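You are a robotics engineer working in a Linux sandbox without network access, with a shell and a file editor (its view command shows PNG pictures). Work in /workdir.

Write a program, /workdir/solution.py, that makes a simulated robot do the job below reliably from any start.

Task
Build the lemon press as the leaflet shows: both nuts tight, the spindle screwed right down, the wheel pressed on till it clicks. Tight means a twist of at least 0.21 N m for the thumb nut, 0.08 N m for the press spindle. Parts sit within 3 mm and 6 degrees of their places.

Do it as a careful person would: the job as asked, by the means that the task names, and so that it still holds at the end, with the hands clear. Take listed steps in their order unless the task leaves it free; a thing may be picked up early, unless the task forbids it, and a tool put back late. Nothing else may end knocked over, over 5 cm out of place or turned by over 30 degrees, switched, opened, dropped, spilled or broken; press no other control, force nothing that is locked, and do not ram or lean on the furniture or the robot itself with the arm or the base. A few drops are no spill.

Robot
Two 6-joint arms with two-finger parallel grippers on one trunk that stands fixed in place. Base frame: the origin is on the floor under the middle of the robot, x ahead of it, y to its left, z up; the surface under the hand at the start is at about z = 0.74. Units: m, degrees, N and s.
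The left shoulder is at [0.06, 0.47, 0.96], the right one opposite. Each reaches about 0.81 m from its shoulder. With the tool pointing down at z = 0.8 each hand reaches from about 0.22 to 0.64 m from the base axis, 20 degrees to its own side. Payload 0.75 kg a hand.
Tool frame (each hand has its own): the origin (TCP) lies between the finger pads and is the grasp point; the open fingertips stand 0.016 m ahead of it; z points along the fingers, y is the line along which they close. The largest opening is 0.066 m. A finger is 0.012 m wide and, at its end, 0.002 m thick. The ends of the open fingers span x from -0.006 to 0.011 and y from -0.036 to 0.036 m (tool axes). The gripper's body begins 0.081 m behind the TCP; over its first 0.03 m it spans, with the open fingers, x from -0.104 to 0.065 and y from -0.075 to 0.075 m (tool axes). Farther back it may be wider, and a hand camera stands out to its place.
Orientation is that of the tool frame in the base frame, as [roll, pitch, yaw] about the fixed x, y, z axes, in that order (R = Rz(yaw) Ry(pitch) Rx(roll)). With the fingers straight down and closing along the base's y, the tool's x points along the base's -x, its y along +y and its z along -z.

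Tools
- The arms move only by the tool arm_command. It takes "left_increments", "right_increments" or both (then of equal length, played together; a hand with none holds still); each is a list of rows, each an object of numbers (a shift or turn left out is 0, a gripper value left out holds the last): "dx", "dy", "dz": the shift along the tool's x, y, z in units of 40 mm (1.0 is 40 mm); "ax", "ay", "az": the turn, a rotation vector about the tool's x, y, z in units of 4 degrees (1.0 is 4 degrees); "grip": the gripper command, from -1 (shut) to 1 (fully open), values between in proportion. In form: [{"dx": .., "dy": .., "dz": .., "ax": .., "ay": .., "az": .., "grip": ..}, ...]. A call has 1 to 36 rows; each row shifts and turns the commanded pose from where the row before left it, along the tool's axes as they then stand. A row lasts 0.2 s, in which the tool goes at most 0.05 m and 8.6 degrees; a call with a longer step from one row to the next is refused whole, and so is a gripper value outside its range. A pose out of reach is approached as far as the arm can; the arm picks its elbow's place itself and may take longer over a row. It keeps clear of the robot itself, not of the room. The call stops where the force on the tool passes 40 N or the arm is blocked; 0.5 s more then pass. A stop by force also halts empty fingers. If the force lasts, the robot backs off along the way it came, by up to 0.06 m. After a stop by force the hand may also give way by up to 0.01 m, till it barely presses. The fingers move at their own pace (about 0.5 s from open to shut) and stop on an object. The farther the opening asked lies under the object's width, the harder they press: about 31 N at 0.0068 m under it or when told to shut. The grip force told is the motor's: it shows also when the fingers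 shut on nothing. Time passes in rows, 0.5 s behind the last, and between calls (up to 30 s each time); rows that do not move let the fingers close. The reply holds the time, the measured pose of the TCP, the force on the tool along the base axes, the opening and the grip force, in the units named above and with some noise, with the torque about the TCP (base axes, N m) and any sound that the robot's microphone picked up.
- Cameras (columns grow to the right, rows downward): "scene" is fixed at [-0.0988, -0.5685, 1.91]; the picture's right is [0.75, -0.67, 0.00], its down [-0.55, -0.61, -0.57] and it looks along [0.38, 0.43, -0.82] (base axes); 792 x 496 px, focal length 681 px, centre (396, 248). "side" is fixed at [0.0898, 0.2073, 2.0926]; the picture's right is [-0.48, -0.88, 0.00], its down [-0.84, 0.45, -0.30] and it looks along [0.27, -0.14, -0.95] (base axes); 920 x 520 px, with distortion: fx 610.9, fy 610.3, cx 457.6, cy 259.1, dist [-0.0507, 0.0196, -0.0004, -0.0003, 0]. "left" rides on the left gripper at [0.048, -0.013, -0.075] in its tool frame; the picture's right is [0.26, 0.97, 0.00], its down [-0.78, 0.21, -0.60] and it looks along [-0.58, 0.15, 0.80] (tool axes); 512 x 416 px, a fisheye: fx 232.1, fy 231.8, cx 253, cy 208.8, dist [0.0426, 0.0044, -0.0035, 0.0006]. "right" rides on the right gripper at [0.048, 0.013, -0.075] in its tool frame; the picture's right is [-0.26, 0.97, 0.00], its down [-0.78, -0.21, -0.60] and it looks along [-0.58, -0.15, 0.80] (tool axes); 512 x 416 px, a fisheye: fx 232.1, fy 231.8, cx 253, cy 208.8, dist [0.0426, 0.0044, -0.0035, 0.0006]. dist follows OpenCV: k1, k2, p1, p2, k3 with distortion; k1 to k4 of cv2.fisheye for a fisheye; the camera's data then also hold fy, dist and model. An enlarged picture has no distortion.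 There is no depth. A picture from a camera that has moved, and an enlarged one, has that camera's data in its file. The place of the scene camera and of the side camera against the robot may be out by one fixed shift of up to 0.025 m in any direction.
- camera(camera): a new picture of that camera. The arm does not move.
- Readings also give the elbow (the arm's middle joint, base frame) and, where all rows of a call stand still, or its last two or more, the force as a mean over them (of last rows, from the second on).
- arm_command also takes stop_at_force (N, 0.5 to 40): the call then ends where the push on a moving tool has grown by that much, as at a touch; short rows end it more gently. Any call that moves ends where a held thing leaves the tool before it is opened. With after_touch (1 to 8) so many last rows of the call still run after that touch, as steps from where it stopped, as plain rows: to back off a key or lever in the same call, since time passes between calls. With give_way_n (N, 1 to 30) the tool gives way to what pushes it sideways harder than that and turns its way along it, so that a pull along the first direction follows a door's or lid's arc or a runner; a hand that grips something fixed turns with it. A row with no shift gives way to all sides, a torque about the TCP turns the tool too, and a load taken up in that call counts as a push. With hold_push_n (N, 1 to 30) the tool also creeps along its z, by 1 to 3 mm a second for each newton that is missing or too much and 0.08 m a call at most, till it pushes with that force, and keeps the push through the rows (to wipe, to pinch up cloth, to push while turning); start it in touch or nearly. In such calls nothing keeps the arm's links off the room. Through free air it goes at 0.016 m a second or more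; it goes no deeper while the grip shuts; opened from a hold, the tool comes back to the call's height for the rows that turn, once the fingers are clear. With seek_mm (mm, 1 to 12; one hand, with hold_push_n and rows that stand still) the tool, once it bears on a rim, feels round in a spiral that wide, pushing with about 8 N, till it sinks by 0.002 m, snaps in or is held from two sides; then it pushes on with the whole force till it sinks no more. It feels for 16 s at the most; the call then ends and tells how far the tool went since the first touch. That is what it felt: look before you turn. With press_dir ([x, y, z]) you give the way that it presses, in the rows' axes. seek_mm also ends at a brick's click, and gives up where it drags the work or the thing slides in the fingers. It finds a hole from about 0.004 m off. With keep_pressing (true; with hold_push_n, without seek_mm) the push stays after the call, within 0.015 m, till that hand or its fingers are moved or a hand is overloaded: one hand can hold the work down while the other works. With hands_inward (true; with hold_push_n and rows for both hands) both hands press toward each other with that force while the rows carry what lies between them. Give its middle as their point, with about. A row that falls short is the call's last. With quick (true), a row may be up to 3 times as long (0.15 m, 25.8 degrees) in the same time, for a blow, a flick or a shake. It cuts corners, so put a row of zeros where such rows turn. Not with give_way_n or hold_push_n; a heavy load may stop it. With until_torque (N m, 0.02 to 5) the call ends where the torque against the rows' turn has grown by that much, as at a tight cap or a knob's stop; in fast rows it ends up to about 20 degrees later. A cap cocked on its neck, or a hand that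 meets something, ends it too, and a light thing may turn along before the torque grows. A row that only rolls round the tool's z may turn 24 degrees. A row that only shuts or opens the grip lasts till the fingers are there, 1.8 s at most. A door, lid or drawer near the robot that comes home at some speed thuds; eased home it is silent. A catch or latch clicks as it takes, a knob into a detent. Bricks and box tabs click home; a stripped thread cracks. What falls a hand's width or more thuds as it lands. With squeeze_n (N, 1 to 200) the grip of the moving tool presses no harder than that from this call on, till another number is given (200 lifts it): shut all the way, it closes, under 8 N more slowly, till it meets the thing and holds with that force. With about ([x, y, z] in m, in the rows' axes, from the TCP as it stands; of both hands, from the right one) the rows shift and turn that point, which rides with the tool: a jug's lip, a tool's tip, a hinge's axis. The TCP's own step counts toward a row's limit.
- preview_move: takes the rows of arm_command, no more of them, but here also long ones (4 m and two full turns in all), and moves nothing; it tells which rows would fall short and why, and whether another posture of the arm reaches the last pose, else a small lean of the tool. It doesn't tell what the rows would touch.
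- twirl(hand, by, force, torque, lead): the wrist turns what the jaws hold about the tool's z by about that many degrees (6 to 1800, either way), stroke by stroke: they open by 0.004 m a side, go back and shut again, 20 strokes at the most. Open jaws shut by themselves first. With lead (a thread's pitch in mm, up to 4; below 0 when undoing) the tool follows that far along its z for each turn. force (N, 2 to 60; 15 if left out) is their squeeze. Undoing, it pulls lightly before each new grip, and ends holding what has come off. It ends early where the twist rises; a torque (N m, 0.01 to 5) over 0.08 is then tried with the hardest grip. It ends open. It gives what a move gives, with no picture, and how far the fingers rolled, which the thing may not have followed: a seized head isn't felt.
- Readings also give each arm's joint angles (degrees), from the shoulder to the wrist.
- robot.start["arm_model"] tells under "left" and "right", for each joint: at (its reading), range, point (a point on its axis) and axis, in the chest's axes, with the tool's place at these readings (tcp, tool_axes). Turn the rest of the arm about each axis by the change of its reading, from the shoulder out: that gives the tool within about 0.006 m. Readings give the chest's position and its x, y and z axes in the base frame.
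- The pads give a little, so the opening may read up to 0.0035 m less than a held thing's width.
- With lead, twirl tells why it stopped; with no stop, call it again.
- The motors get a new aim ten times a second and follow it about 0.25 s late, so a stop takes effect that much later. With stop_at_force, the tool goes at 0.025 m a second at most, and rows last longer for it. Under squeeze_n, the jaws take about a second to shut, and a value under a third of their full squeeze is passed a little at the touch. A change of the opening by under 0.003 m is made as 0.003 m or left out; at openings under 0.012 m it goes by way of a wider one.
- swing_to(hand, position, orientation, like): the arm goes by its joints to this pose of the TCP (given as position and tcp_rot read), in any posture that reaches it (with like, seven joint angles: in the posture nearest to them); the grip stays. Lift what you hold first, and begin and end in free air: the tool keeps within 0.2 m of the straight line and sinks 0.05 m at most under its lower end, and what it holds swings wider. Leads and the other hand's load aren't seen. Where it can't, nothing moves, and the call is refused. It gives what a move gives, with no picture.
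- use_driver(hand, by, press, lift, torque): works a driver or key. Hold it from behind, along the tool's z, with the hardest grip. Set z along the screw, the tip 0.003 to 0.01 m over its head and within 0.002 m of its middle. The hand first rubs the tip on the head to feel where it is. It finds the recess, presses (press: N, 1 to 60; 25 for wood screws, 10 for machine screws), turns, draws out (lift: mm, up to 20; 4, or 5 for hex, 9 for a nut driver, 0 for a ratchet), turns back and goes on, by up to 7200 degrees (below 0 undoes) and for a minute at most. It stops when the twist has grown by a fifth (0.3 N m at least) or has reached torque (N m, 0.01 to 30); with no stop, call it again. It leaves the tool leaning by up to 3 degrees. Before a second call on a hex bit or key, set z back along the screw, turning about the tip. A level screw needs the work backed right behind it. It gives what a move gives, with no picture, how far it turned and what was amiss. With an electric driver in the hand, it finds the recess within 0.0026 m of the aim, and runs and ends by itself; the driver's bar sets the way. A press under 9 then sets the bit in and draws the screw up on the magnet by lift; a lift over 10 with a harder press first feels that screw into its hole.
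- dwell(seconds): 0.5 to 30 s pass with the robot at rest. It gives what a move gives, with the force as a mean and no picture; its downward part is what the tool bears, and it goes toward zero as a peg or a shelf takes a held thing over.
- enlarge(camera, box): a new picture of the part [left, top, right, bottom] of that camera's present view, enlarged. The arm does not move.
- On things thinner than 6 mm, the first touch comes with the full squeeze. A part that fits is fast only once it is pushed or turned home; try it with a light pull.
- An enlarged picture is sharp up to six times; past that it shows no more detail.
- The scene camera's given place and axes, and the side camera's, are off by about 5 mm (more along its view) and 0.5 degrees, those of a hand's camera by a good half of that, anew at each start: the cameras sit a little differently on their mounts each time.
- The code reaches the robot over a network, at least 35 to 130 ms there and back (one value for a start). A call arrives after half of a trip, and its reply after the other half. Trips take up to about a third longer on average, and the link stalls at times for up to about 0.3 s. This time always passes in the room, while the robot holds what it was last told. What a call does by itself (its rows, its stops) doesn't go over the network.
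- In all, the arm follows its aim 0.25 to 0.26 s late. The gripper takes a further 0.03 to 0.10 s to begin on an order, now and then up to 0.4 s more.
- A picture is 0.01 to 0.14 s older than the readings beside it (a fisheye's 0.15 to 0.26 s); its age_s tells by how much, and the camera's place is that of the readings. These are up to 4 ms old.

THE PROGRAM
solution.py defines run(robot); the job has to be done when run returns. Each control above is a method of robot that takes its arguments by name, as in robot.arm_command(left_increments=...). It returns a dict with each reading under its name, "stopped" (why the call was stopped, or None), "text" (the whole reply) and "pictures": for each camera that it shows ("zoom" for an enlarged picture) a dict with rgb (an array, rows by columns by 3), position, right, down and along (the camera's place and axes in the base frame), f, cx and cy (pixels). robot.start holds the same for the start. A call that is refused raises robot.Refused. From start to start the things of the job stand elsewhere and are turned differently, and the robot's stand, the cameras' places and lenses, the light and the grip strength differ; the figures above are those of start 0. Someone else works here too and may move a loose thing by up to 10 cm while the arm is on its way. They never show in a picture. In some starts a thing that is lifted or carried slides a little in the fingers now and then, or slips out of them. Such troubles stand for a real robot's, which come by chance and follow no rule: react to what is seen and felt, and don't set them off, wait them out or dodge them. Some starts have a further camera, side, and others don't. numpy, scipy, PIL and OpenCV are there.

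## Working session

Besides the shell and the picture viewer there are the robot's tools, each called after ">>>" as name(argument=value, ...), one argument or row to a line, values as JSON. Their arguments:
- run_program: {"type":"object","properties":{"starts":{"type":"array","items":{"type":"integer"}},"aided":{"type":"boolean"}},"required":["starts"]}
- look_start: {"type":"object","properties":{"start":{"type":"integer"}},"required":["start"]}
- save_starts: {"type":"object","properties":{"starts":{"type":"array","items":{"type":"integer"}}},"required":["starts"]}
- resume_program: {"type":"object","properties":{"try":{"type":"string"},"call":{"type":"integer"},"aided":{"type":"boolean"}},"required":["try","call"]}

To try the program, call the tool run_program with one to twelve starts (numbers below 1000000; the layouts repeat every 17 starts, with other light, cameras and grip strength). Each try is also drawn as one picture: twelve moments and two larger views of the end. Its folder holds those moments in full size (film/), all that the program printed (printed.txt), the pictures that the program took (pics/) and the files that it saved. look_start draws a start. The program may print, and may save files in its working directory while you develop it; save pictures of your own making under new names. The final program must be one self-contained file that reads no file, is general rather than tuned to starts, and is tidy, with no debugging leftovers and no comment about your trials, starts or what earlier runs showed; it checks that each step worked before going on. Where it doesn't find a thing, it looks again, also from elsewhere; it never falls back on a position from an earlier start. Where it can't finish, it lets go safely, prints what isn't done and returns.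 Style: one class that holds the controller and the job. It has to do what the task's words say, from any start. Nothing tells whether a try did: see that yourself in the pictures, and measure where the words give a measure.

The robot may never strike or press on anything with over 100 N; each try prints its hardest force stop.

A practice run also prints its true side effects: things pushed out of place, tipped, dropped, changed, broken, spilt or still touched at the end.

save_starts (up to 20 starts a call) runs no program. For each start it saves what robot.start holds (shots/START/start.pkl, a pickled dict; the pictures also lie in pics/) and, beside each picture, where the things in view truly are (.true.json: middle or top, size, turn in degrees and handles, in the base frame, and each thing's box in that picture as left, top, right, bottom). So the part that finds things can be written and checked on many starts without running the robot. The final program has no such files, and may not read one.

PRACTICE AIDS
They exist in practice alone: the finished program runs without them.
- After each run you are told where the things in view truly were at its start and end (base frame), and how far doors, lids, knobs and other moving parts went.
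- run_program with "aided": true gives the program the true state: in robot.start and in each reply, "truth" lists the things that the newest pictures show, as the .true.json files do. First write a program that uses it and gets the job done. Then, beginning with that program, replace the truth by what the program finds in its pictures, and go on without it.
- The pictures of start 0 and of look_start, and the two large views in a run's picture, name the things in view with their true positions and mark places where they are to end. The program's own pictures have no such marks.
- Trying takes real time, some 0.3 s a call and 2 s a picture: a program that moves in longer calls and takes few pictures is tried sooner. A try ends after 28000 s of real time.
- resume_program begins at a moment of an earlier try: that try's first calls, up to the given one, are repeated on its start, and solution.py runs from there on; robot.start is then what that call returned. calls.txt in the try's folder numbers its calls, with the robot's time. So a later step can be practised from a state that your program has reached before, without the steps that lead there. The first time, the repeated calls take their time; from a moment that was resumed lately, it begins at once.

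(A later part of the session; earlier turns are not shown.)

```bash
cd /workdir; cat src/60_handling.py
```

```text
    # ----------------------------------------------------------------------------------------------- handling

    def look(self, arm):
        arm.view = self.make_view(self.robot.camera(camera=arm.side)["pictures"][arm.side], arm.camera)
        return arm.view

    def confirm(self, view, body, *spreads):
        """Looks for a body where it should be, allowing it more play only where that fits clearly better.
        True if it shows there in its colours."""
        recall = best = self.remember()
        needed = 0.55
        for spread in spreads or [np.zeros(6)]:
            self.loosen(body, spread)
            share = self.observe(view, body)
            if share > needed and self.resemblance(view, [body])[1] > max(0.15, 1.1 - share):
                best, needed = self.remember(), share + 0.13
            recall()
            if needed > 0.88:
                break
        best()
        return best is not recall

    def root_of(self, body):
        return body if body.parent is None or body.parent.kind == "arm" else self.root_of(body.parent)

    def sight(self, view, body):
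        """True if a resting body, or what it stands in, shows about where it should be."""
        root = self.root_of(body)
        if root.parent is not None:
            return self.confirm(view, body, *SLIPS)
        nudge = FLAT * [1, 1, 0, 0, 0, 40 / root.shape.radius]
        found = self.confirm(view, root, 0.4 * nudge, 4 * nudge)
        return found if root is body else self.confirm(view, body)

    def shows(self, arm, marks):
        """True if enough of one of the marks lies open to the arm's camera to tell where it is."""
        return any(len(self.edges(arm.view, mark.shape, invert(self.where(arm.camera)) @ self.where(mark),
                                  self.screens(arm.camera, mark))[0]) > 70 for mark in marks)

    def vantage(self, arm, hover, marks):
        """The pose nearest to a hover from which the marks show past the load."""
        points = self.obstacles(arm, self.other(arm))
        offsets = sorted(itertools.product((0, -45, 45, -90, 90), (0, -45, 45, -90, 90), (0, 45, 120, 160)), key=length)
        try:
            for offset in offsets:
                pose = shift(*offset) @ hover
                if self.effort(arm, [pose]) < np.inf and (
                        not any(offset) or self.room(arm, pose, arm.opening, points, arm.held) > 8):
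                    arm.joints = self.joints_for(arm, pose)
                    if self.shows(arm, marks):
                        return pose
        finally:
            arm.joints = self.latest.stances[BOTH.index(arm.side)][0]
        return hover

    def holds(self, arm, view):
        return arm.opening > arm.grasp.width - 7 and self.confirm(view, arm.held, *SLIPS)

    @staticmethod
    def is_askew(arm):
        """True if the load has turned or slid so far in the fingers that it has to be taken anew."""
        tilt = angle_between(arm.held.pose[:3, 2], arm.grasp.pose[2, :3])
        slide = place_points(arm.held.pose, arm.grasp.pose[:3, 3])
        return tilt > 20 or (arm.grasp.use == "twirl" and (tilt > 6 or length(slide * [1.6, 0, 1]) > 5.5))

    def watch_load(self, arm, marks=()):
        """Looks how the load sits in the fingers and where the marks are that it is to meet."""
        view = self.look(arm)
        if not self.holds(arm, view):
            raise self.Trouble(f"the {arm.held.kind} is not in the fingers as it should be")
        seen = [self.sight(view, mark) for mark in marks[:1]] + [self.confirm(view, mark) for mark in marks[1:]]
        if not any(seen) and self.shows(arm, marks):
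            self.lost = self.root_of(marks[0])
            raise self.Trouble(f"the {marks[0].kind} is not where it was")

    def close_in(self, arm, body, grasp):
        """Brings the open fingers round a body by sight and shuts them."""
        planned = self.where(body) @ grasp.pose
        self.travel(arm, planned @ shift(z=-STAND_OFF), grasp.opening)
        for distance in (STAND_OFF / 2, 0):
            if not self.sight(self.look(arm), body):
                self.lost = body
                raise self.Trouble(f"the {body.kind} is not where it was")
            goal = self.where(body) @ grasp.pose
            if np.abs(twist_between(planned, goal)).max() > 9:
                raise self.Trouble(f"the {body.kind} has been moved")
            if not distance:
                self.settle(arm, goal @ shift(z=-STAND_OFF / 2), 2.5)
            self.slide(arm, goal @ shift(z=-distance - 1), 7, rest=1)
        self.settle(arm, goal, 0.9 if grasp.use == "twirl" else 1.2, height=0.6)
        self.set_grip(arm, 0)
        if abs(arm.opening + 1.5 - grasp.width) > 4:
            self.let_go(arm, grasp.opening)
            self.lost = body
            raise self.Trouble(f"the fingers missed the {body.kind}")

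    def pick(self, arm, body, grasp):
        """Takes a body from where it rests, or from the other hand."""
        giver = self.other(arm)
        if giver.held is not body:
            self.park(giver)
        self.close_in(arm, body, grasp)
        along = twist_between(self.where(arm), self.where(body) @ grasp.pose) * [1, 0, 1, 0, 1, 0]
        self.put(body, arm, pose_of(along) @ invert(grasp.pose), [0.5, 0.25, 0.5, 1.5, 0.7, 0.7], kept=[1, 0, 1, 0, 1, 0])
        arm.held, arm.grasp = body, grasp
        if giver.held is body:
            self.let_go(giver, giver.grasp.opening + 10)
            self.park(giver)
        else:
            self.slide(arm, shift(z=body.rise) @ self.where(arm), 6, rest=1)
        self.watch_load(arm)

    def let_go(self, arm, opening):
        arm.held, arm.aim_known = None, False
        self.set_grip(arm, opening)
        self.slide(arm, self.where(arm) @ shift(z=-STAND_OFF), 9, rest=1)

    def other(self, arm):
        return self.arms["right" if arm.side == "left" else "left"]

    def lower(self, arm, pose, speed=4.0):
        """Goes down to a pose in short stages, pressing a little if need be, and tells how far above it the tool stays."""
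        distance = self.where(arm)[2, 3] - pose[2, 3]
        for height in np.linspace(distance, 0, int(max(distance, 0) / 18) + 2)[1:]:
            stage = shift(z=height) @ pose
            self.slide(arm, stage, speed)
            lag = self.where(arm)[2, 3] - stage[2, 3]
            if lag > (5 if height else 2):
                self.play([(arm, [arm.aim + (self.reach(arm, stage) - arm.joints) * min(1, 6 / lag)])])
                if self.where(arm)[2, 3] > stage[2, 3] + 5:
                    break
        return self.where(arm)[2, 3] - pose[2, 3]

    def above(self, arm, goal, seat, height):
        """The tool's pose that holds its load at a height over its seat."""
        return self.where(goal.parent) @ shift(z=height) @ seat @ invert(arm.held.pose)

    def corner_heights(self, body, goal, seat):
        """How far each corner of a body is above where it lies in its seat."""
        return place_points(invert(self.where(goal.parent)) @ self.where(body) - seat, body.shape.corners)[:, 2]

    def line_up(self, arm, goal, seat, aside=(0, 0)):
        """Brings the load's foot by sight to just over where it enters."""
        for _ in range(3):
            self.slide(arm, self.above(arm, goal, seat, goal.entry + 7), 6, rest=1)
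            before = self.above(arm, goal, seat, 0)
            self.watch_load(arm, goal.marks)
            if np.abs(twist_between(before, self.above(arm, goal, seat, 0))).max() < 2.5:
                break
        foot = place_points(arm.held.pose @ invert(seat), (seat @ shift(*arm.held.shape.middle))[:3, 3] * [1, 1, 0]
                            + UP * place_points(seat, arm.held.shape.corners)[:, 2].min())
        self.settle(arm, shift(*aside) @ self.above(arm, goal, seat, goal.entry + 3), 0.7, foot,
                    arm.held.shape.half[0] * (arm.held.kind not in ROUND))

    def enter(self, arm, goal, seat):
        """Starts the load into its seat, trying a little aside where it bears on a rim or gives way in the fingers.
        A long load that catches at one end is levered round in them."""
        depth = min(goal.lead_in, goal.entry - goal.drop)
        for aside in itertools.islice(goal.pecks, len(PECKS)):
            self.line_up(arm, goal, seat, aside)
            if goal.parent and self.is_askew(arm):
                self.back_out(arm, goal, seat, "has shifted in the fingers")
            lag = self.lower(arm, shift(*aside) @ self.above(arm, goal, seat, goal.entry - depth))
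            if depth < 4:
                return
            if lag < 0.5 * depth:
                self.loosen(arm.held, [0, 0, 0, 0, arm.held.shape.radius / 40, 0])
                self.watch_load(arm)
                heights = self.corner_heights(arm.held, goal, seat)
                if heights.max() < goal.entry - depth + goal.slack and np.ptp(heights) < 7:
                    return
        self.back_out(arm, goal, seat, "does not go in")

    def back_out(self, arm, goal, seat, complaint):
        """Lifts a load that is stuck straight out of its seat until it shows clear of it, and raises Trouble."""
        for _ in range(3):
            clear = self.corner_heights(arm.held, goal, seat).min() - goal.entry
            if clear < HOVER / 2:
                self.slide(arm, shift(z=HOVER - clear) @ self.where(arm), 7)
                self.watch_load(arm)
        raise self.Trouble(f"the {arm.held.kind} {complaint}")

    def put_in(self, arm, goal, seat):
        """Lowers the load into its seat and lets go."""
        body = arm.held
        self.enter(arm, goal, seat)
        if self.lower(arm, self.above(arm, goal, seat, goal.drop - 1.5), 6) > 4.5:
            self.back_out(arm, goal, seat, "sticks on its way in")
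        if goal.drop:
            self.slide(arm, shift(z=1.5) @ self.where(arm), 3)
        self.release(arm, goal, seat)
        self.check_seat(arm, body, goal)

    def release(self, arm, goal, seat):
        self.put(arm.held, goal.parent, seat, goal.play, kept=FLAT * (goal.parent is None))
        arm.held.rise = max(RISE, goal.entry + 10)
        self.let_go(arm, arm.grasp.width + 2 * RELEASE)

    @staticmethod
    def seated(body, goal):
        """True if the belief has the body in its seat."""
        if goal.parent is None or body.parent is not goal.parent or goal.loose:
            return False
        offset = place_points(body.pose, body.shape.middle) - place_points(goal.seat, body.shape.middle)
        offset[2] -= np.clip(offset[2], 0, goal.thread)
        turns = [twist_between(goal.seat @ alike, body.pose)[3:] * [1, 1, body.kind not in ROUND] for alike in goal.alike]
        return length(offset) < 2.2 + 1.5 * goal.play[0] and length(np.array(turns)).min() < 5

    def check_seat(self, arm, body, goal):
        """Raises Trouble unless the body shows in its seat. As one view may mislead, it is then looked for from other sides."""
        view = self.look(arm)
        for mark in goal.marks:
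            self.confirm(view, mark)
        recall = self.remember()
        if not (self.confirm(view, body, *SEAT_DOUBTS) and self.seated(body, goal) if goal.parent else self.sight(view, body)):
            self.lost = body
            raise self.Trouble(f"the {body.kind} is not where it was put")
        if goal.parent:
            recall()
            self.confirm(view, body)

    @staticmethod
    def goal_for(body, parent, seat, **details):
        """Where a body is to go. Heights are counted from the seat: at the entry it meets its counterpart, at the drop
        it is let go, at the thread it begins to screw. It goes freely by the lead-in at least, and has caught on
        something if a corner stays behind by more than the slack. The play tells how loosely it sits. The marks are
        looked at on the way in. A push fit is loose until it has snapped in."""
        return Record(**{**dict(parent=parent, seat=seat, alike=ALIKE[body.kind], entry=0.0, drop=0.0, thread=0.0,
                                lead_in=7.0, slack=5.5, play=FLAT * [0.4, 0.4, 0, 0, 0, 0.5], marks=[], loose=False,
                                sides=BOTH, uses=("carry", "twirl"), pecks=itertools.cycle(PECKS), finish=None), **details})

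    def nudge(self, body):
        """Presses the shut fingertips lightly on top of a body that no grasp fits, and draws it toward free room."""
        skin, points = place_points(body.pose, body.shape.skin), self.obstacles(body, *self.arms.values())
        others, top = cKDTree(points), skin[skin[:, 2] > skin[:, 2].max() - 2].mean(axis=0)
        step = max(at_height(circle(30, corners=16), 0), key=lambda step: others.query(skin + step)[0].clip(0, 30).mean())
        strokes = [(arm, [shift(*at) @ touch.pose for at in (RISE * UP, -3 * UP, step - 3 * UP, step + RISE * UP)])
                   for arm in self.arms.values() for touch in pinches(top - step / 15, ALL_ROUND, LEANS, 0, 0)]
        for arm, poses in sorted(strokes, key=lambda pair: self.effort(*pair) + abs(pair[1][0][:3, 1] @ unit(step))):
            if self.effort(arm, poses) < np.inf and min(self.room(arm, shift(z=5) @ pose, 0, points) for pose in poses) > 1:
                self.park(self.other(arm))
                self.travel(arm, poses[0], 0)
                self.settle(arm, poses[0], 1.2, height=1)
                path = [joints for pair in zip(poses, poses[1:]) for joints in self.line(arm, *pair, 3)]
                return self.follow(arm, path)

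    def set_aside(self, body, goal, keep_clear=()):
        """Moves a body to a free spot on the table from where one grasp takes it to its goal, if it has one.
        For a body that has fallen over, it may have to do if that grasp sets it upright."""
        start, holders = self.where(body), [arm for arm in self.arms.values() if arm.held is body]
        rightings = (False, True) if max((start @ alike)[2, 2] for alike in goal.alike) > -0.7 else (True,)
        if not holders and not self.plan(body, start, self.goal_for(body, None, shift(z=2) @ start, uses=ON_TABLE)):
            self.lost = body
            if body.parent is None and body.last_seen is not None:
                self.nudge(body)
            raise self.Trouble(f"the {body.kind} lies out of the hands' reach")
        for righting, sides in itertools.product(rightings, dict.fromkeys([tuple(goal.sides), BOTH, *zip(BOTH)])):
            for pose in self.free_poses(body, sides, keep_clear):
                stop = self.goal_for(body, None, pose, uses=ON_TABLE, sides=[arm.side for arm in holders] or BOTH)
                onward = self.goal_for(body, None, on_table(*pose[:2, 3]), uses=ON_TABLE) if righting else goal
                if self.plan(body, start, stop) and (goal.seat is None or self.plan(body, pose, onward, fresh=True)):
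                    return self.carry(body, stop)
        self.lost = body
        for arm in holders:
            self.put_down(arm)
        raise self.Trouble(f"no hand can take the {body.kind} where it belongs")

    def fetch(self, body, goal):
        """Takes a body and holds it over its goal; gives the arm and the seat."""
        if self.is_missing(body):
            self.lost = self.root_of(body)
            raise self.Trouble(f"the {self.lost.kind} has not been found")
        plan = self.plan(body, self.where(body), goal)
        for _ in range(2):
            if plan is None:
                self.set_aside(body, goal)
                plan = self.plan(body, self.where(body), goal)
        if plan and plan.arm.held is not body:
            self.pick(plan.arm, body, plan.grasp)
            plan = self.plan(body, self.where(body), goal)
        if plan is None:
            raise self.Trouble(f"the {body.kind} cannot be taken to its place from where it is")
        arm, seat = plan.arm, plan.seat
        if goal.parent:
            body.places = [(goal.parent, seat)] + [place for place in body.places if place[0] is not goal.parent]
        self.park(self.other(arm))
        hover = self.above(arm, goal, seat, goal.entry + HOVER)
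        vantage = self.vantage(arm, hover, goal.marks) if goal.marks else hover
        self.travel(arm, vantage)
        self.watch_load(arm, goal.marks)
        moved = self.above(arm, goal, seat, goal.entry + HOVER)
        if np.abs(twist_between(vantage, moved)).max() > 8:
            self.travel(arm, moved)
        return arm, seat

    def carry(self, body, goal):
        if not self.seated(body, goal):
            arm, seat = self.fetch(body, goal)
            (goal.finish or self.put_in)(arm, goal, seat)

    def persist(self, action, *arguments):
        """Tries an action until it works, and between tries sorts out what has gone wrong."""
        for tries_left in range(8, -1, -1):
            try:
                self.recover()
                return action(*arguments)
            except self.Trouble as trouble:
                if not tries_left or isinstance(trouble, self.Missing):
                    raise

    def put_down(self, arm):
        """Lowers whatever the fingers hold onto a free part of the table until it touches, and lets go."""
        body, tool = arm.held, self.where(arm)
        height = length(place_points(body.pose, body.shape.corners)).max() + 10
        for spot in self.free_poses(body, [arm.side], ()):
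            for pose in (shift(*spot[:3, 3] - self.where(body)[:3, 3]) @ tool, leaning(arm.side, spot[:3, 3])):
                steps = [shift(z=TABLE + z - pose[2, 3]) @ pose for z in np.arange(height, 20, -5)]
                if self.effort(arm, steps) < np.inf and self.room(arm, steps[-1], WIDEST, self.obstacles(arm), grazing=True) > 3:
                    self.travel(arm, steps[0])
                    any(self.lower(arm, step) > 3.5 for step in steps)
                    self.put(body, None, self.where(body), np.zeros(6))
                    return self.let_go(arm, min(WIDEST, arm.opening + 20))
        raise self.Trouble(f"there is no room to put the {body.kind} down")

    def recover(self):
        """Frees a hand whose load is gone or askew, and searches for what is missing."""
        for arm in self.arms.values():
            if arm.held and not self.holds(arm, self.look(arm)):
                self.lost = arm.held
                if arm.opening > 0.2:
                    self.put_down(arm)
                else:
                    self.put(self.lost, None, self.where(self.lost), np.zeros(6))
                    arm.held = None
        if self.lost and all(arm.held is not self.lost for arm in self.arms.values()):
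            self.search(self.lost)
        self.lost = None
```

```bash
cd /workdir; cat src/50_motion.py; cat src/45_find.py; cat dev0.py dev1.py cfg.py; cat rp.py replay.py
```

```text
    # ------------------------------------------------------------------------------------------------- motion

    @staticmethod
    def leads(arm, joints):
        """How far the aim has to lead each joint to overcome friction and weight: moving down, and moving up."""
        links = link_poses(arm.side, joints)
        lever = np.mean([length((links[k][:3, 3] - SHOULDER[arm.side])[:2]) for k in (3, 6)])
        elbow = (links[2][:2, 3] - SHOULDER[arm.side][:2]) @ links[0][:2, 0]
        down = [-0.14, -0.95 - 0.0018 * elbow - 0.0022 * lever, -0.72, -0.1, -0.22, -0.14]
        return np.array([down, [0.14, -0.3, -0.03, 0.1, 0.26, 0.14]]) + arm.trim

    def aims_along(self, arm, path):
        """The aims that make the joints follow a path of joint readings, one for each row."""
        aims, aim, last = [], arm.aim, arm.joints
        for joints in path:
            moving = np.abs(joints - last) > 0.04
            arm.heading = np.where(moving, np.sign(joints - last), arm.heading)
            down, up = self.leads(arm, joints)
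            lead = np.where(arm.heading > 0, up, down)
            if not aims and abs((last + lead - aim)[1]) > 0.8 and moving[1]:
                aims.append(np.where(moving, last + 0.85 * lead + 0.15 * (aim - last), aim))
            aim, last = np.where(moving, joints + lead, aim), np.where(moving, joints, last)
            aims.append(aim)
        return aims

    @staticmethod
    def rows_to(arm, aim):
        """The rows of arm_command that take the arm's aim to other joint angles."""
        for count in itertools.count(1):
            poses = [tool_pose(arm.side, joints) for joints in np.linspace(arm.aim, aim, count + 1)]
            steps = np.array([twist_between(*pair) for pair in zip(poses, poses[1:])])
            if length(steps[:, :3]).max() < 49 and length(steps[:, 3:]).max() < 8.5:
                arm.aim = aim
                return [dict(zip(("dx", "dy", "dz", "ax", "ay", "az"), (step / [40, 40, 40, 4, 4, 4]).tolist()))
                        for step in steps]

    def command(self, control, **arguments):
        """Calls one of the robot's controls and takes over its readings."""
        try:
            return self.note(control(**arguments))
        except self.robot.Refused as refusal:
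            for arm in self.arms.values():
                arm.aim, arm.aim_known = arm.joints, False
            raise self.Trouble(f"a move was refused: {refusal}") from refusal

    def play(self, moves, opening=None, **options):
        """Moves arms through their aims, given as (arm, aims), and raises Trouble if the robot stops the call."""
        rows = {arm.side: [row for aim in aims for row in self.rows_to(arm, aim)] for arm, aims in moves}
        count = max(map(len, rows.values()))
        for side_rows in rows.values():
            side_rows += [{"dx": 0.0}] * (count - len(side_rows))
            if opening is not None:
                side_rows[0] = dict(side_rows[0], grip=float(np.clip(2 * opening / WIDEST - 1, -1, 1)))
        for first in range(0, count, 36):
            reply = self.command(self.robot.arm_command, **options,
                                 **{side + "_increments": side_rows[first:first + 36] for side, side_rows in rows.items()})
            if reply["stopped"]:
                raise self.Trouble(f"the arm was stopped: {reply['stopped']}")
            if "out of reach" in reply["text"] or "leant on" in reply["text"]:
                for arm, _ in moves:
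                    arm.aim, arm.aim_known = arm.joints, False
                raise self.Trouble("the arm could not go where it was sent")
        return reply

    def follow(self, arm, path, opening=None, rest=0, **options):
        aims = self.aims_along(arm, path)
        return self.play([(arm, aims + aims[-1:] * rest)], opening, **options)

    def set_grip(self, arm, opening, **options):
        return self.play([(arm, [arm.aim])], opening, **options)

    @staticmethod
    def sweep(side, start, end, speed=38.0):
        """Joint angles for each row of a smooth move; the speed is the most millimetres in a row."""
        samples = [tool_pose(side, joints) for joints in np.linspace(start, end, 5)]
        steps = np.array([twist_between(*pair) for pair in zip(samples, samples[1:])])
        count = int(4 * max(length(steps[:, :3]).max() / speed, length(steps[:, 3:]).max() / 7.5)) + 2
        pace = np.minimum(np.minimum(np.arange(count) + 1, count - np.arange(count)), 2.0)
        return list(start + np.outer(np.cumsum(pace) / pace.sum(), end - start))

    def reach(self, arm, pose):
        """Joint readings for a pose that the tool has to take."""
        joints = self.joints_for(arm, pose)
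        if joints is None:
            raise self.Trouble("a pose is out of reach")
        return joints

    def line(self, arm, start, end, speed):
        """Joint readings for each row of a straight move of the tool."""
        step = twist_between(start, end)
        count = int(max(length(step[:3]) / speed, length(step[3:]) / 4)) + 1
        return [self.reach(arm, start @ pose_of(step * (k + 1) / count)) for k in range(count)]

    def learn_friction(self, arm, before):
        """After a free move: adapts the leads to how far the joints that moved have stayed behind their aims."""
        moved = arm.joints - before
        for joint in np.flatnonzero((np.abs(moved) > 0.25) & (np.sign(moved) == arm.heading)):
            way = int(moved[joint] > 0)
            miss = (arm.aim - arm.joints - self.leads(arm, arm.joints)[way])[joint]
            arm.trim[way, joint] += 0.15 * np.clip(miss, -0.4, 0.4)

    def settle(self, arm, goal, tolerance=0.7, spot=(0, 0, 0), lever=0.0, height=0.35):
        """Corrects the tool's pose at a spot in its axes, by those joints that gain more than their friction spoils.
        The lever tells how far from the spot a turn about the vertical matters, and height how much the height does."""
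        weights = np.array([1, 1, height, 0.5, 0.5, max(0.3, lever * RADIAN)])
        for _ in range(4):
            here, before = self.where(arm) @ shift(*spot), arm.joints
            miss = weights * (np.kron(np.eye(2), here[:3, :3]) @ twist_between(here, goal @ shift(*spot)))
            effects = weights[:, None] * (adjoint(shift(*-here[:3, 3])) @ joint_twists(arm.side, before + arm.errors[:6]))
            options = []
            for used in itertools.product((0, 1), repeat=6):
                change = np.linalg.lstsq(effects * used, miss, rcond=1e-4)[0] * used
                scatter = JOINT_SCATTER * used * np.where(np.sign(change) == arm.heading, 1, 1.7)
                options.append((length(np.r_[miss - effects @ change, scatter * length(effects.T)]), change))
            change = min(options, key=lambda option: option[0])[1]
            if length(miss) < tolerance or not change.any():
                return
            down, up = self.leads(arm, before)
            aim = np.where((change != 0) & (np.sign(change) != arm.heading),
                           before + np.where(change > 0, up, down), arm.aim) + change
            arm.heading = np.where(change, np.sign(change), arm.heading)
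            self.play([(arm, np.linspace(arm.aim, aim, 4)[1:])])
            self.learn_friction(arm, before)

    def roll(self, arm, degrees, pace=23.0, rest=0, **options):
        """Turns the wrist alone, clockwise as the tool looks; the pace is the most degrees in a row."""
        count = int(abs(degrees) / pace) + 1
        rows = [{"az": degrees / count / 4}] * count + [{"az": 0.0}] * rest
        arm.aim = arm.aim + np.eye(6)[5] * degrees * JOINT_SIGNS[arm.side]
        return self.command(self.robot.arm_command, **options, **{arm.side + "_increments": rows})

    def push(self, arm, point, force):
        """Presses straight down at a point, by leading each joint as far as its friction and softness ask."""
        torques = -force * (adjoint(shift(*-point)) @ joint_twists(arm.side, arm.joints))[2] / RADIAN / 1000
        down, up = self.leads(arm, arm.joints)
        aim = arm.joints + (up + down) / 2 + np.clip(torques, -1, 1) * (up - down) / 2 + torques / STIFFNESS
        return self.play([(arm, np.linspace(arm.aim, aim, 5)[1:])])

    def slide(self, arm, goal, speed=12.0, **options):
        """Moves the tool straight to a pose."""
        return self.follow(arm, self.line(arm, self.where(arm), goal, speed), **options)

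    def renew_aim(self, arm):
        """In free air: tells the robot outright an aim that holds the arm still, after a call that has left it unknown."""
        if not arm.aim_known:
            arm.aim, arm.aim_known, arm.heading = arm.joints + self.leads(arm, arm.joints).mean(axis=0), True, np.zeros(6)
            pose = tool_pose(arm.side, arm.aim)
            self.command(self.robot.swing_to, hand=arm.side, position=(pose[:3, 3] / 1000).tolist(),
                         like=np.insert(arm.aim, 2, 0).tolist(),
                         orientation=Rotation.from_matrix(pose[:3, :3]).as_euler("xyz", True).tolist())
            if not arm.aim_known:
                raise self.Trouble("the arm is not free to move")

    # ------------------------------------------------------------------------------------------------ finding

    @staticmethod
    def colour_map(view, colour):
        """How likely each pixel has a colour. Dark pixels, those of the robot, tell nothing."""
        if not view.colours:
            image = np.log(view.image + 8)
            features = np.dstack([image[..., 0] - image[..., 1], image[..., 2] - image[..., 1], image[..., 1]])
            arm = view.camera.parent
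            lit = features[image[..., 1] > 4]
            if arm.table_colour is None:
                blueness = lit[:, 1] - np.abs(lit[:, 0] + 0.15)
                arm.table_colour = np.median(lit[blueness > np.percentile(blueness, 85)], axis=0)
            alike = lit[length((lit - arm.table_colour) / [0.06, 0.06, 0.8]) < 1]
            if len(alike) > 8000:
                arm.table_colour = np.median(alike, axis=0)
            features -= arm.table_colour
            match = {name: sum(np.exp(-0.5 * np.sum(np.square((features - mean) / spread), axis=2))
                               for mean, spread in np.float32(looks)) for name, looks in COLOURS.items()}
            shares = {name: value / (value + 0.06 + (name != "table") * match["table"]) for name, value in match.items()}
            shares["dark"] = np.clip((arm.table_colour[2] - 1.0 - image.max(axis=2)) / 0.25, 0, 1)
            view.colours = {name: np.uint8(255 * share + 0.5) for name, share in shares.items()}
        return view.colours[colour] / np.float32(255)

    def members(self, body):
        """The body and all that it carries."""
        return [body] + [member for other in self.bodies if other.parent is body for member in self.members(other)]

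    def skin_of(self, body, pose):
        """Points, normals and colours of the skin of a body and all that it carries, with the body at a pose."""
        move = pose @ invert(self.where(body))
        parts = [(member.shape, move @ self.where(member)) for member in self.members(body)]
        return (np.vstack([place_points(at, shape.skin) for shape, at in parts]),
                np.vstack([shape.normals @ at[:3, :3].T for shape, at in parts]),
                np.concatenate([shape.colours for shape, _ in parts]))

    def template(self, body, resting):
        """Some points of a resting body and of the table around it, as (point, colour, weight)."""
        points, normals, colours = self.skin_of(body, resting)
        picks = np.flatnonzero(normals[:, 2] > -0.3)
        picks = picks[spread_out(points[picks] * [1, 1, 0.5], 70)]
        plan = np.zeros((160, 160), np.uint8)
        plan[tuple(np.round(points[:, :2].T / 2).astype(int) + 80)] = 1
        distance = cv2.distanceTransform(1 - cv2.morphologyEx(plan, cv2.MORPH_CLOSE, np.ones((3, 3))), cv2.DIST_L2, 5)
        halo = at_height(2.0 * (np.argwhere(np.abs(distance - 3.2) < 0.5) - 80), 0)
        halo = halo[spread_out(halo, 50)]
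        return ([(points[k], colours[k], 1 / len(picks)) for k in picks]
                + [(point, "table", 1 / len(halo)) for point in halo])

    def colour_fit(self, view, colour, palette=(), covered=0):
        """How well a colour fits each pixel that no other thing covers, and what a pixel counts that cannot be seen.
        As a thing hides parts of itself, the other colours of its palette fit nearly as well."""
        dark, unseen = self.colour_map(view, "dark"), 0.55 if colour == "table" else 0.25
        fits = np.max([self.colour_map(view, colour)] + [0.8 * self.colour_map(view, other) for other in palette
                                                         if "table" not in (colour, other)], axis=0)
        return np.maximum(fits * (1 - covered) * (1 - dark), unseen * np.maximum(dark, covered)), unseen

    def layer(self, view, grid, fits, unseen):
        """The fit of a colour at each point of a grid in the room."""
        pixels = self.project(view.picture, place_points(invert(self.where(view.camera)), grid)).astype(np.float32)
        return cv2.remap(fits, pixels, None, cv2.INTER_LINEAR, borderValue=unseen)

    def candidates(self, view, body, resting, period):
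        """The poses of a resting body at which its colours fit a view best, as (score, pose, view)."""
        self.revisit(view)
        camera, cell, found = self.where(view.camera), 3.0, []
        height = camera[2, 3] - TABLE
        centre = camera[:2, 3] + 0.6 * height * camera[:2, 2]
        size, pad = 2 * int((60 + 0.7 * height) / cell) + 1, int((length(body.shape.corners).max() + 25) / cell)
        ticks = (np.arange(size + 2 * pad) - size // 2 - pad) * cell
        grid = np.stack(np.meshgrid(centre[0] + ticks, centre[1] + ticks, [TABLE], indexing="ij"), axis=-1)[:, :, 0]
        table = cv2.morphologyEx(np.uint8(self.layer(view, grid, *self.colour_fit(view, "table")) > 0.6),
                                 cv2.MORPH_OPEN, np.ones((5, 5)))
        if table.any():
            cv2.fillConvexPoly(table, cv2.convexHull(cv2.findNonZero(table)), 1)
        on_top = cv2.distanceTransform(table, cv2.DIST_L2, 3)[pad:-pad, pad:-pad] * cell > 0.5 * body.shape.half[:2].min()
        covered = self.silhouette(view, [other for other in self.bodies
                                         if other.kind in RESTINGS and self.root_of(other) is not body])
        points, colours, weights = zip(*self.template(body, resting))
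        keys = [(colour, 5 * round(point[2] / 5)) for point, colour in zip(points, colours)]
        fits = {colour: self.colour_fit(view, colour, set(colours), covered) for colour in set(colours)}
        layers = {(colour, z): self.layer(view, grid + z * UP, *fits[colour]) for colour, z in set(keys)}
        for yaw in np.linspace(0, period, 4 * int(period * RADIAN * body.shape.radius / 28) or 1, endpoint=False):
            within, around = np.zeros((2, size, size), np.float32)
< truncated lines 239-279 >
... < 5) & (colours["dark"] < 0.5)
        if len(matching) < 10 or halo.sum() < 10:
            return 0.0, 0.27, 0.0
        fits, weights = np.transpose(matching)
        return np.mean(shown), np.average(fits, weights=weights), colours["table"][halo].mean()

    def remember(self):
        """A function that takes the belief back to what it is now."""
        covariance, errors = self.covariance.copy(), [(arm.joints, arm.errors.copy()) for arm in self.arms.values()]
        places = [(body.parent, body.pose) for body in self.bodies]

        def recall():
            self.covariance = covariance.copy()
            for arm, (joints, values) in zip(self.arms.values(), errors):
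                arm.joints, arm.errors = joints, values.copy()
            for body, place in zip(self.bodies, places):
                body.parent, body.pose = place
        return recall

    def evidence(self, view, body):
        """Updates the belief from a view that may show the body. Positive if it does, negative if it should and does not."""
        self.revisit(view)
        distance = length(self.where(body)[:3, 3] - self.where(view.camera)[:3, 3])
        if distance > 450 + body.shape.radius:
            return 0.0
        shown, *at_first = self.resemblance(view, self.members(body))
        if shown < 0.5:
            return 0.0
        recall = self.remember()
        share = self.observe(view, body)
        shown, matching, outline = self.resemblance(view, self.members(body))
        score = min(share + matching + outline - 1.9, 4 * (matching - 0.5))
        if score <= 0 or not share:
            recall()
            score = np.clip(sum(at_first) - 1.55, -0.3, 0)
        return score * shown ** 2 * 350 / max(distance, 200)

    def guesses(self, body, views, resting, period):
        """The likeliest distinct poses of a body that rests in one way, as (score, pose, view)."""
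        others = cKDTree(self.obstacles(body, *self.arms.values())[len(self.clutter):])
        ranked = sorted((guess for view in views for guess in self.candidates(view, body, resting, period)),
                        key=lambda guess: -guess[0])
        recall, found = self.remember(), []
        for score, pose, view in ranked:
            if len(found) == 40 or score < ranked[0][0] - 0.22:
                break
            moves = [length(place_points(pose - other[1], body.shape.corners)) for other in found]
            if (all(move.max() > 12 + 0.3 * body.shape.radius for move in moves) and sum(move.min() < 25 for move in moves) < 3
                    and np.mean(others.query(place_points(pose, body.shape.skin[::9]))[0] < 8) < 0.25):
                self.revisit(view)
                body.parent, body.pose = None, pose
                found.append((2 * score + sum(self.resemblance(view, self.members(body))[1:]), pose, view))
        recall()
        return sorted(found, key=lambda guess: -guess[0])[:10]

    def find(self, body, views, restings):
        """Searches views for a body that rests on the table. Tells how clearly it was found, if so; the belief then holds it."""
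        guesses = [guess for resting in restings for guess in self.guesses(body, views, *resting)]
        recall = best = self.remember()
        best_score = 0.15
        for _, pose, first in guesses:
            self.revisit(first)
            self.put(body, first.camera, invert(self.where(first.camera)) @ pose, np.zeros(6))
            self.put(body, None, pose, FLAT * [6, 6, 0, 0, 0, 220 / body.shape.radius], kept=FLAT)
            score = self.evidence(first, body)
            if score > -0.15:
                score += sum(self.evidence(view, body) for view in views if view is not first)
            if score > best_score:
                best, best_score = self.remember(), score
            recall()
        best()
        if best is not recall and body is self.pan:
            self.find_spout(views)
        self.revisit(self.latest)
        return best_score * (best is not recall)

    def find_spout(self, views):
        """The pan looks much the same from all four sides; its spout tells which way it stands."""
        spout, scores = self.pan.shape.skin[self.pan.shape.skin[:, 1] < -75], np.zeros(4)
        quarters = [self.pan.pose @ turn("z", angle) for angle in range(0, 360, 90)]
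        for view in views:
            self.revisit(view)
            grid = np.array([place_points(pose, spout) for pose in quarters])
            scores += self.layer(view, grid, *self.colour_fit(view, "cream")).mean(axis=1)
        self.put(self.pan, None, quarters[scores.argmax()], FLAT * 0.5, kept=FLAT)
import pickle, time, traceback
class Spy:
    """records every call"""
    def __init__(s,robot): s._r=robot; s.start=robot.start; s.Refused=robot.Refused; s.rec=[]; s.f=open('png.bin','w+b'); s.tag='start'; s.keep('start',{},robot.start); s.t=0
    def keep(s,name,k,r):
        d={a:v for a,v in r.items() if a!='pictures'}; d['call']=name; d['args']=k; d['tag']=s.tag
        d['pictures']={c:dict(p,rgb=s.f.write(cv2.imencode('.png',p['rgb'])[1].tobytes())) for c,p in r.get('pictures',{}).items()}; s.rec.append(d); s.t=r.get('time_s',getattr(s,'t',0))
    def __getattr__(s,name):
        def f(**k):
            r=getattr(s._r,name)(**k); s.keep(name,k,r); return r
        return f
    def save(s):
        import os,resource; print('peak MB',resource.getrusage(resource.RUSAGE_SELF).ru_maxrss//1024); s.f.seek(0)
        for d in s.rec:
            for p in d['pictures'].values(): p['rgb']=np.frombuffer(s.f.read(p['rgb']),np.uint8)
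        pickle.dump(s.rec,open('rec.pkl','wb')); os.remove('png.bin')
LOG=open('log.txt','w') if __name__!='offline' else None
def log(*a): print(*a,file=LOG,flush=True)
np.set_printoptions(precision=2,suppress=True,linewidth=200)
import functools,io
def P(T): return np.round(np.r_[T[:3,3],Rotation.from_matrix(T[:3,:3]).as_euler('ZYX',True)],1)
def brief(x):
    if isinstance(x,Record):
        if hasattr(x,'side'): return x.side[0].upper()
        if hasattr(x,'kind'): return x.kind
        if hasattr(x,'cost') and hasattr(x,'arm'): return f'<{x.arm.side} cost {x.cost:.2f} tilt {angle_between(x.pick[:3,2],-UP):.0f}/{angle_between(x.put[:3,2],-UP):.0f} {x.grasp.use}>'
        return '.'
    if isinstance(x,np.ndarray): return str(P(x)) if x.shape==(4,4) else str(x.round(1)) if x.size<7 else '#'
    if isinstance(x,(float,np.floating)): return f'{x:.2f}'
    if isinstance(x,(list,tuple)): return '('+','.join(map(brief,x))+')' if len(x)<5 else '#'
    return str(x)[:40]
DEPTH=[0]
def traced(name,extra=None,head=False,quiet=False):
    f=getattr(PressBuilder,name)
    def g(s,*a,**k):
        if head: log(' '*DEPTH[0]+f'[{len(s.robot.rec)-1} t{s.robot.t:.0f}]>',name,*map(brief,a))
        DEPTH[0]+=head; t0=time.process_time(); pre=extra(s,a,None) if extra else None
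        try: r=f(s,*a,**k)
        except PressBuilder.Trouble as e:
            if not getattr(e,'told',0): log(' '*DEPTH[0]+'TROUBLE',name,e); e.told=1
            raise
        finally: DEPTH[0]-=head
        dt=time.process_time()-t0
        if not head and not(quiet and r is None): log(' '*DEPTH[0]+f'[{len(s.robot.rec)-1}]',name,*[brief(x) for x in a if isinstance(x,Record) and hasattr(x,'kind')],'->',brief(r) if not isinstance(r,dict) else '',extra(s,a,pre) if extra else '',f'cpu{dt:.1f}' if dt>.6 else '')
        return r
    setattr(PressBuilder,name,g)
def x_conf(s,a,pre):
    if pre is None: s.obs=[]; return invert(s.where(a[0].camera))@s.where(a[1])@shift(*a[1].shape.middle)
    T=invert(s.where(a[0].camera))@s.where(a[1])@shift(*a[1].shape.middle); return f'{twist_between(pre,T).round(1)} {s.obs}'
def x_move(s,a,pre): return 1 if pre is None else f'miss {(s.where(a[0])-a[1])[:3,3].round(1)} calls {len(s.robot.rec)-s.n0}' if 1 else 0
def x_move(s,a,pre):
    if pre is None: return len(s.robot.rec)
    return f'miss {(s.where(a[0])-a[1])[:3,3].round(1)} n{len(s.robot.rec)-pre}'
_obs,_res=PressBuilder.observe,PressBuilder.resemblance
def obs(s,v,b): r=_obs(s,v,b); s.__dict__.setdefault('obs',[]).append(round(float(r),2)); return r
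def res(s,v,b): r=_res(s,v,b); s.__dict__.setdefault('obs',[]).append([round(float(x),2) for x in r]); return r
PressBuilder.observe,PressBuilder.resemblance=obs,res
for n in 'nudge put_down look_round pick put_in set_aside search survey draw_base_near check_seat line_up close_in'.split()+[n for n in 'start_thread screw_home press_on offer hand_over'.split() if hasattr(PressBuilder,n)]: traced(n,head=True)
traced('confirm',x_conf); traced('settle',x_move); traced('lower',x_move); traced('travel',x_move); traced('plan',quiet=True); traced('stroke',lambda s,a,p:1 if p is None else f'wound {s.wound(a[0]):.0f}'); traced('take_thread',lambda s,a,p:1 if p is None else f'z {a[1].pose[2,3]:.1f} tcp {(invert(s.where(a[1]))@s.where(a[0]))[:3,3].round(1)}'); [traced(n,lambda s,a,p: 1 if p is None else P(s.where(a[0]))) for n in ('find','find_anyhow')]
def x_push(s,a,p):
    if p is None: return 1
    r=s.robot.rec[-1]; arm=a[0]
    return f"F {r[arm.side+'_force']} T {r[arm.side+'_ft_torque']} lead {(arm.aim-arm.joints).round(2)} tcp {P(s.where(arm))} load {P(invert(s.where(s.base))@s.where(arm.held)) if arm.held else ''} "+' | '.join(l for l in r['text'].splitlines() if not l.startswith(('left','right','chest','time')))
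traced('push',x_push); traced('set_grip',lambda s,a,p: 1 if p is None else f'open {a[0].opening:.1f}'); traced('plan_base',lambda s,a,p:1)
_look=PressBuilder.look
def look(s,arm):
    v=_look(s,arm); s.robot.rec[-1]['belief']=[(b.kind,s.where(b)) for b in s.bodies]; return v
PressBuilder.look=look
def state(b):
    r=b.robot; b.robot=None
    for a in b.arms.values():
        if getattr(a,'view',None): a.view.slopes={}; a.view.colours={}
    d=pickle.dumps({k:v for k,v in b.__dict__.items()}); b.robot=r; return d
def run(robot):
    spy=Spy(robot); b=PressBuilder(spy); t0=time.time(); steps=STEPS
    if RESUME:
        fresh=b.bodies; b.__dict__.update(pickle.load(open(RESUME,'rb'))); b.robot=spy; b.note(robot.start)
        for x,y in zip(b.bodies,fresh): x.shape=y.shape
        for a in b.arms.values(): a.aim=a.joints; a.aim_known=False
    try:
        for name in steps:
            spy.tag=name if isinstance(name,str) else 'x'; log('=====',name,len(spy.rec)-1,'t',spy.t,'real',round(time.time()-t0),'cpu',round(time.process_time()))
            if name=='draw_base_near': b.persist(b.draw_base_near)
            elif isinstance(name,str): getattr(b,name)()
            else: name(b)
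            open(f'after_{spy.tag}_{len(spy.rec)-1}.pkl','wb').write(state(b))
        print('DONE')
    except Exception as e: log(traceback.format_exc()); print('EXC',spy.tag,repr(e))
    spy.save(); print('real',round(time.time()-t0),'robot',spy.t)
RESUME=None
STEPS='survey fit_pan fit_staves fit_hoop fit_ram fit_tubes fit_beam fit_nuts fit_spindle fit_wheel stand_down'.split()
# replay a run (own solution.py) up to a call and dump the belief: rp.py run call -> cases/state_run_call.pkl ; load_state() gives it with the present core
import sys,pickle,glob,re,types,numpy as np,cv2
def dump(run,end):
    D=f'/workdir/runs/{run}'; src=open(D+'/solution.py').read(); src=src[:src.index('import pickle, time, traceback')]
    m=types.ModuleType('old'); sys.modules['old']=m; exec(src,m.__dict__); rec=pickle.load(open(D+'/rec.pkl','rb'))
    steps='survey fit_pan fit_staves fit_hoop fit_ram fit_tubes fit_beam fit_nuts fit_spindle fit_wheel stand_down'.split()
    k,name,f=max((int(x.group(2)),x.group(1),f) for f in glob.glob(D+'/after_*') for x in [re.search(r'after_(\w+)_(\d+).pkl',f)] if int(x.group(2))<=end); K=[k]
    class Stop(Exception): pass
    class R:
        Refused=KeyError
        def __getattr__(s,n):
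            def g(**a):
                K[0]+=1
                if K[0]>=len(rec) or K[0]>end: raise Stop
                r=dict(rec[K[0]]); assert r['call']==n,(K,n,r['call']); r['pictures']={c:dict(p,rgb=cv2.imdecode(p['rgb'],1)) for c,p in r['pictures'].items()}; return r
            return g
    b=m.PressBuilder.__new__(m.PressBuilder); b.__dict__.update(pickle.load(open(f,'rb'))); b.robot=R()
    try:
        for n in steps[steps.index(name)+1:]: getattr(b,n)()
    except (Stop,m.PressBuilder.Trouble,AssertionError) as e: print('end',K,repr(e))
    b.robot=None
    for a in b.arms.values(): a.view.slopes={}; a.view.colours={}
    pickle.dump(b.__dict__,open(f'/workdir/cases/state_{run}_{end}.pkl','wb'))
def load_state(run,end,cls=None):
    import os,core
    f=f'/workdir/cases/state_{run}_{end}.pkl'
    if not os.path.exists(f): dump(run,end)
    cls=cls or core.PressBuilder; b=cls.__new__(cls); b.__dict__.update(pickle.load(open(f,'rb')))
    fresh=core.PressBuilder(core.Record(start=pickle.load(open('/workdir/cases/start.pkl','rb'))))
    for x,y in zip(b.bodies,fresh.bodies): x.shape=y.shape
    b.t=0; b.looks=0; b.note_=[]; return b
# replay a run with its own solution.py on recorded replies; dump the state at each find() after the survey into cases/
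import sys,pickle,glob,re,os,numpy as np,cv2,types
run=sys.argv[1]; call=int(sys.argv[2]); D=f'/workdir/runs/{run}'
src=open(D+'/solution.py').read(); src=src[:src.index('import pickle, time, traceback')]
m=types.ModuleType('old'); sys.modules['old']=m; exec(src,m.__dict__)
rec=pickle.load(open(D+'/rec.pkl','rb'))
steps='survey fit_pan fit_staves fit_hoop fit_ram fit_tubes fit_beam fit_nuts fit_spindle fit_wheel stand_down'.split()
k,name,f=max((int(x.group(2)),x.group(1),f) for f in glob.glob(D+'/after_*') for x in [re.search(r'after_(\w+)_(\d+).pkl',f)] if int(x.group(2))<=call)
class Stop(Exception): pass
class R:
    Refused=KeyError
    def __getattr__(s,n):
        def g(**a):
            global k; k+=1
            if k>=len(rec) or k>end: raise Stop
            r=dict(rec[k]); assert r['call']==n,(k,n,r['call']); r['pictures']={c:dict(p,rgb=cv2.imdecode(p['rgb'],1)) for c,p in r['pictures'].items()}; return r
        return g
end=int(sys.argv[3])
b=m.PressBuilder.__new__(m.PressBuilder); b.__dict__.update(pickle.load(open(f,'rb'))); b.robot=R()
def sa(s,body,*a):
    if body.kind not in ("nut","spindle","pan"): raise Stop
    return _sa(s,body,*a)
_sa=m.PressBuilder.set_aside
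find=m.PressBuilder.find
def f2(s,body,views,restings):
    r=s.robot; s.robot=None
    for v in views+[a.view for a in s.arms.values()]: v.slopes={}; v.colours={}
    allv=list({id(v):v for v in views+[a.view for a in s.arms.values()]}.values()); keep=[v.image for v in allv]
    for v in allv: v.image=None
    pickle.dump((s.__dict__,body,views,restings),open(f'/workdir/cases/{run}_{body.kind}_{k}.pkl','wb')); s.robot=r
    for v,i in zip(allv,keep): v.image=i
    x=find(s,body,views,restings); print(k,body.kind,x,s.where(body)[:3,3].round(),flush=True); return x
m.PressBuilder.find=f2
try:
    for n in steps[steps.index(name)+1:]: getattr(b,n)()
except (Stop,m.PressBuilder.Trouble,AssertionError) as e: print('end',k,repr(e))
```

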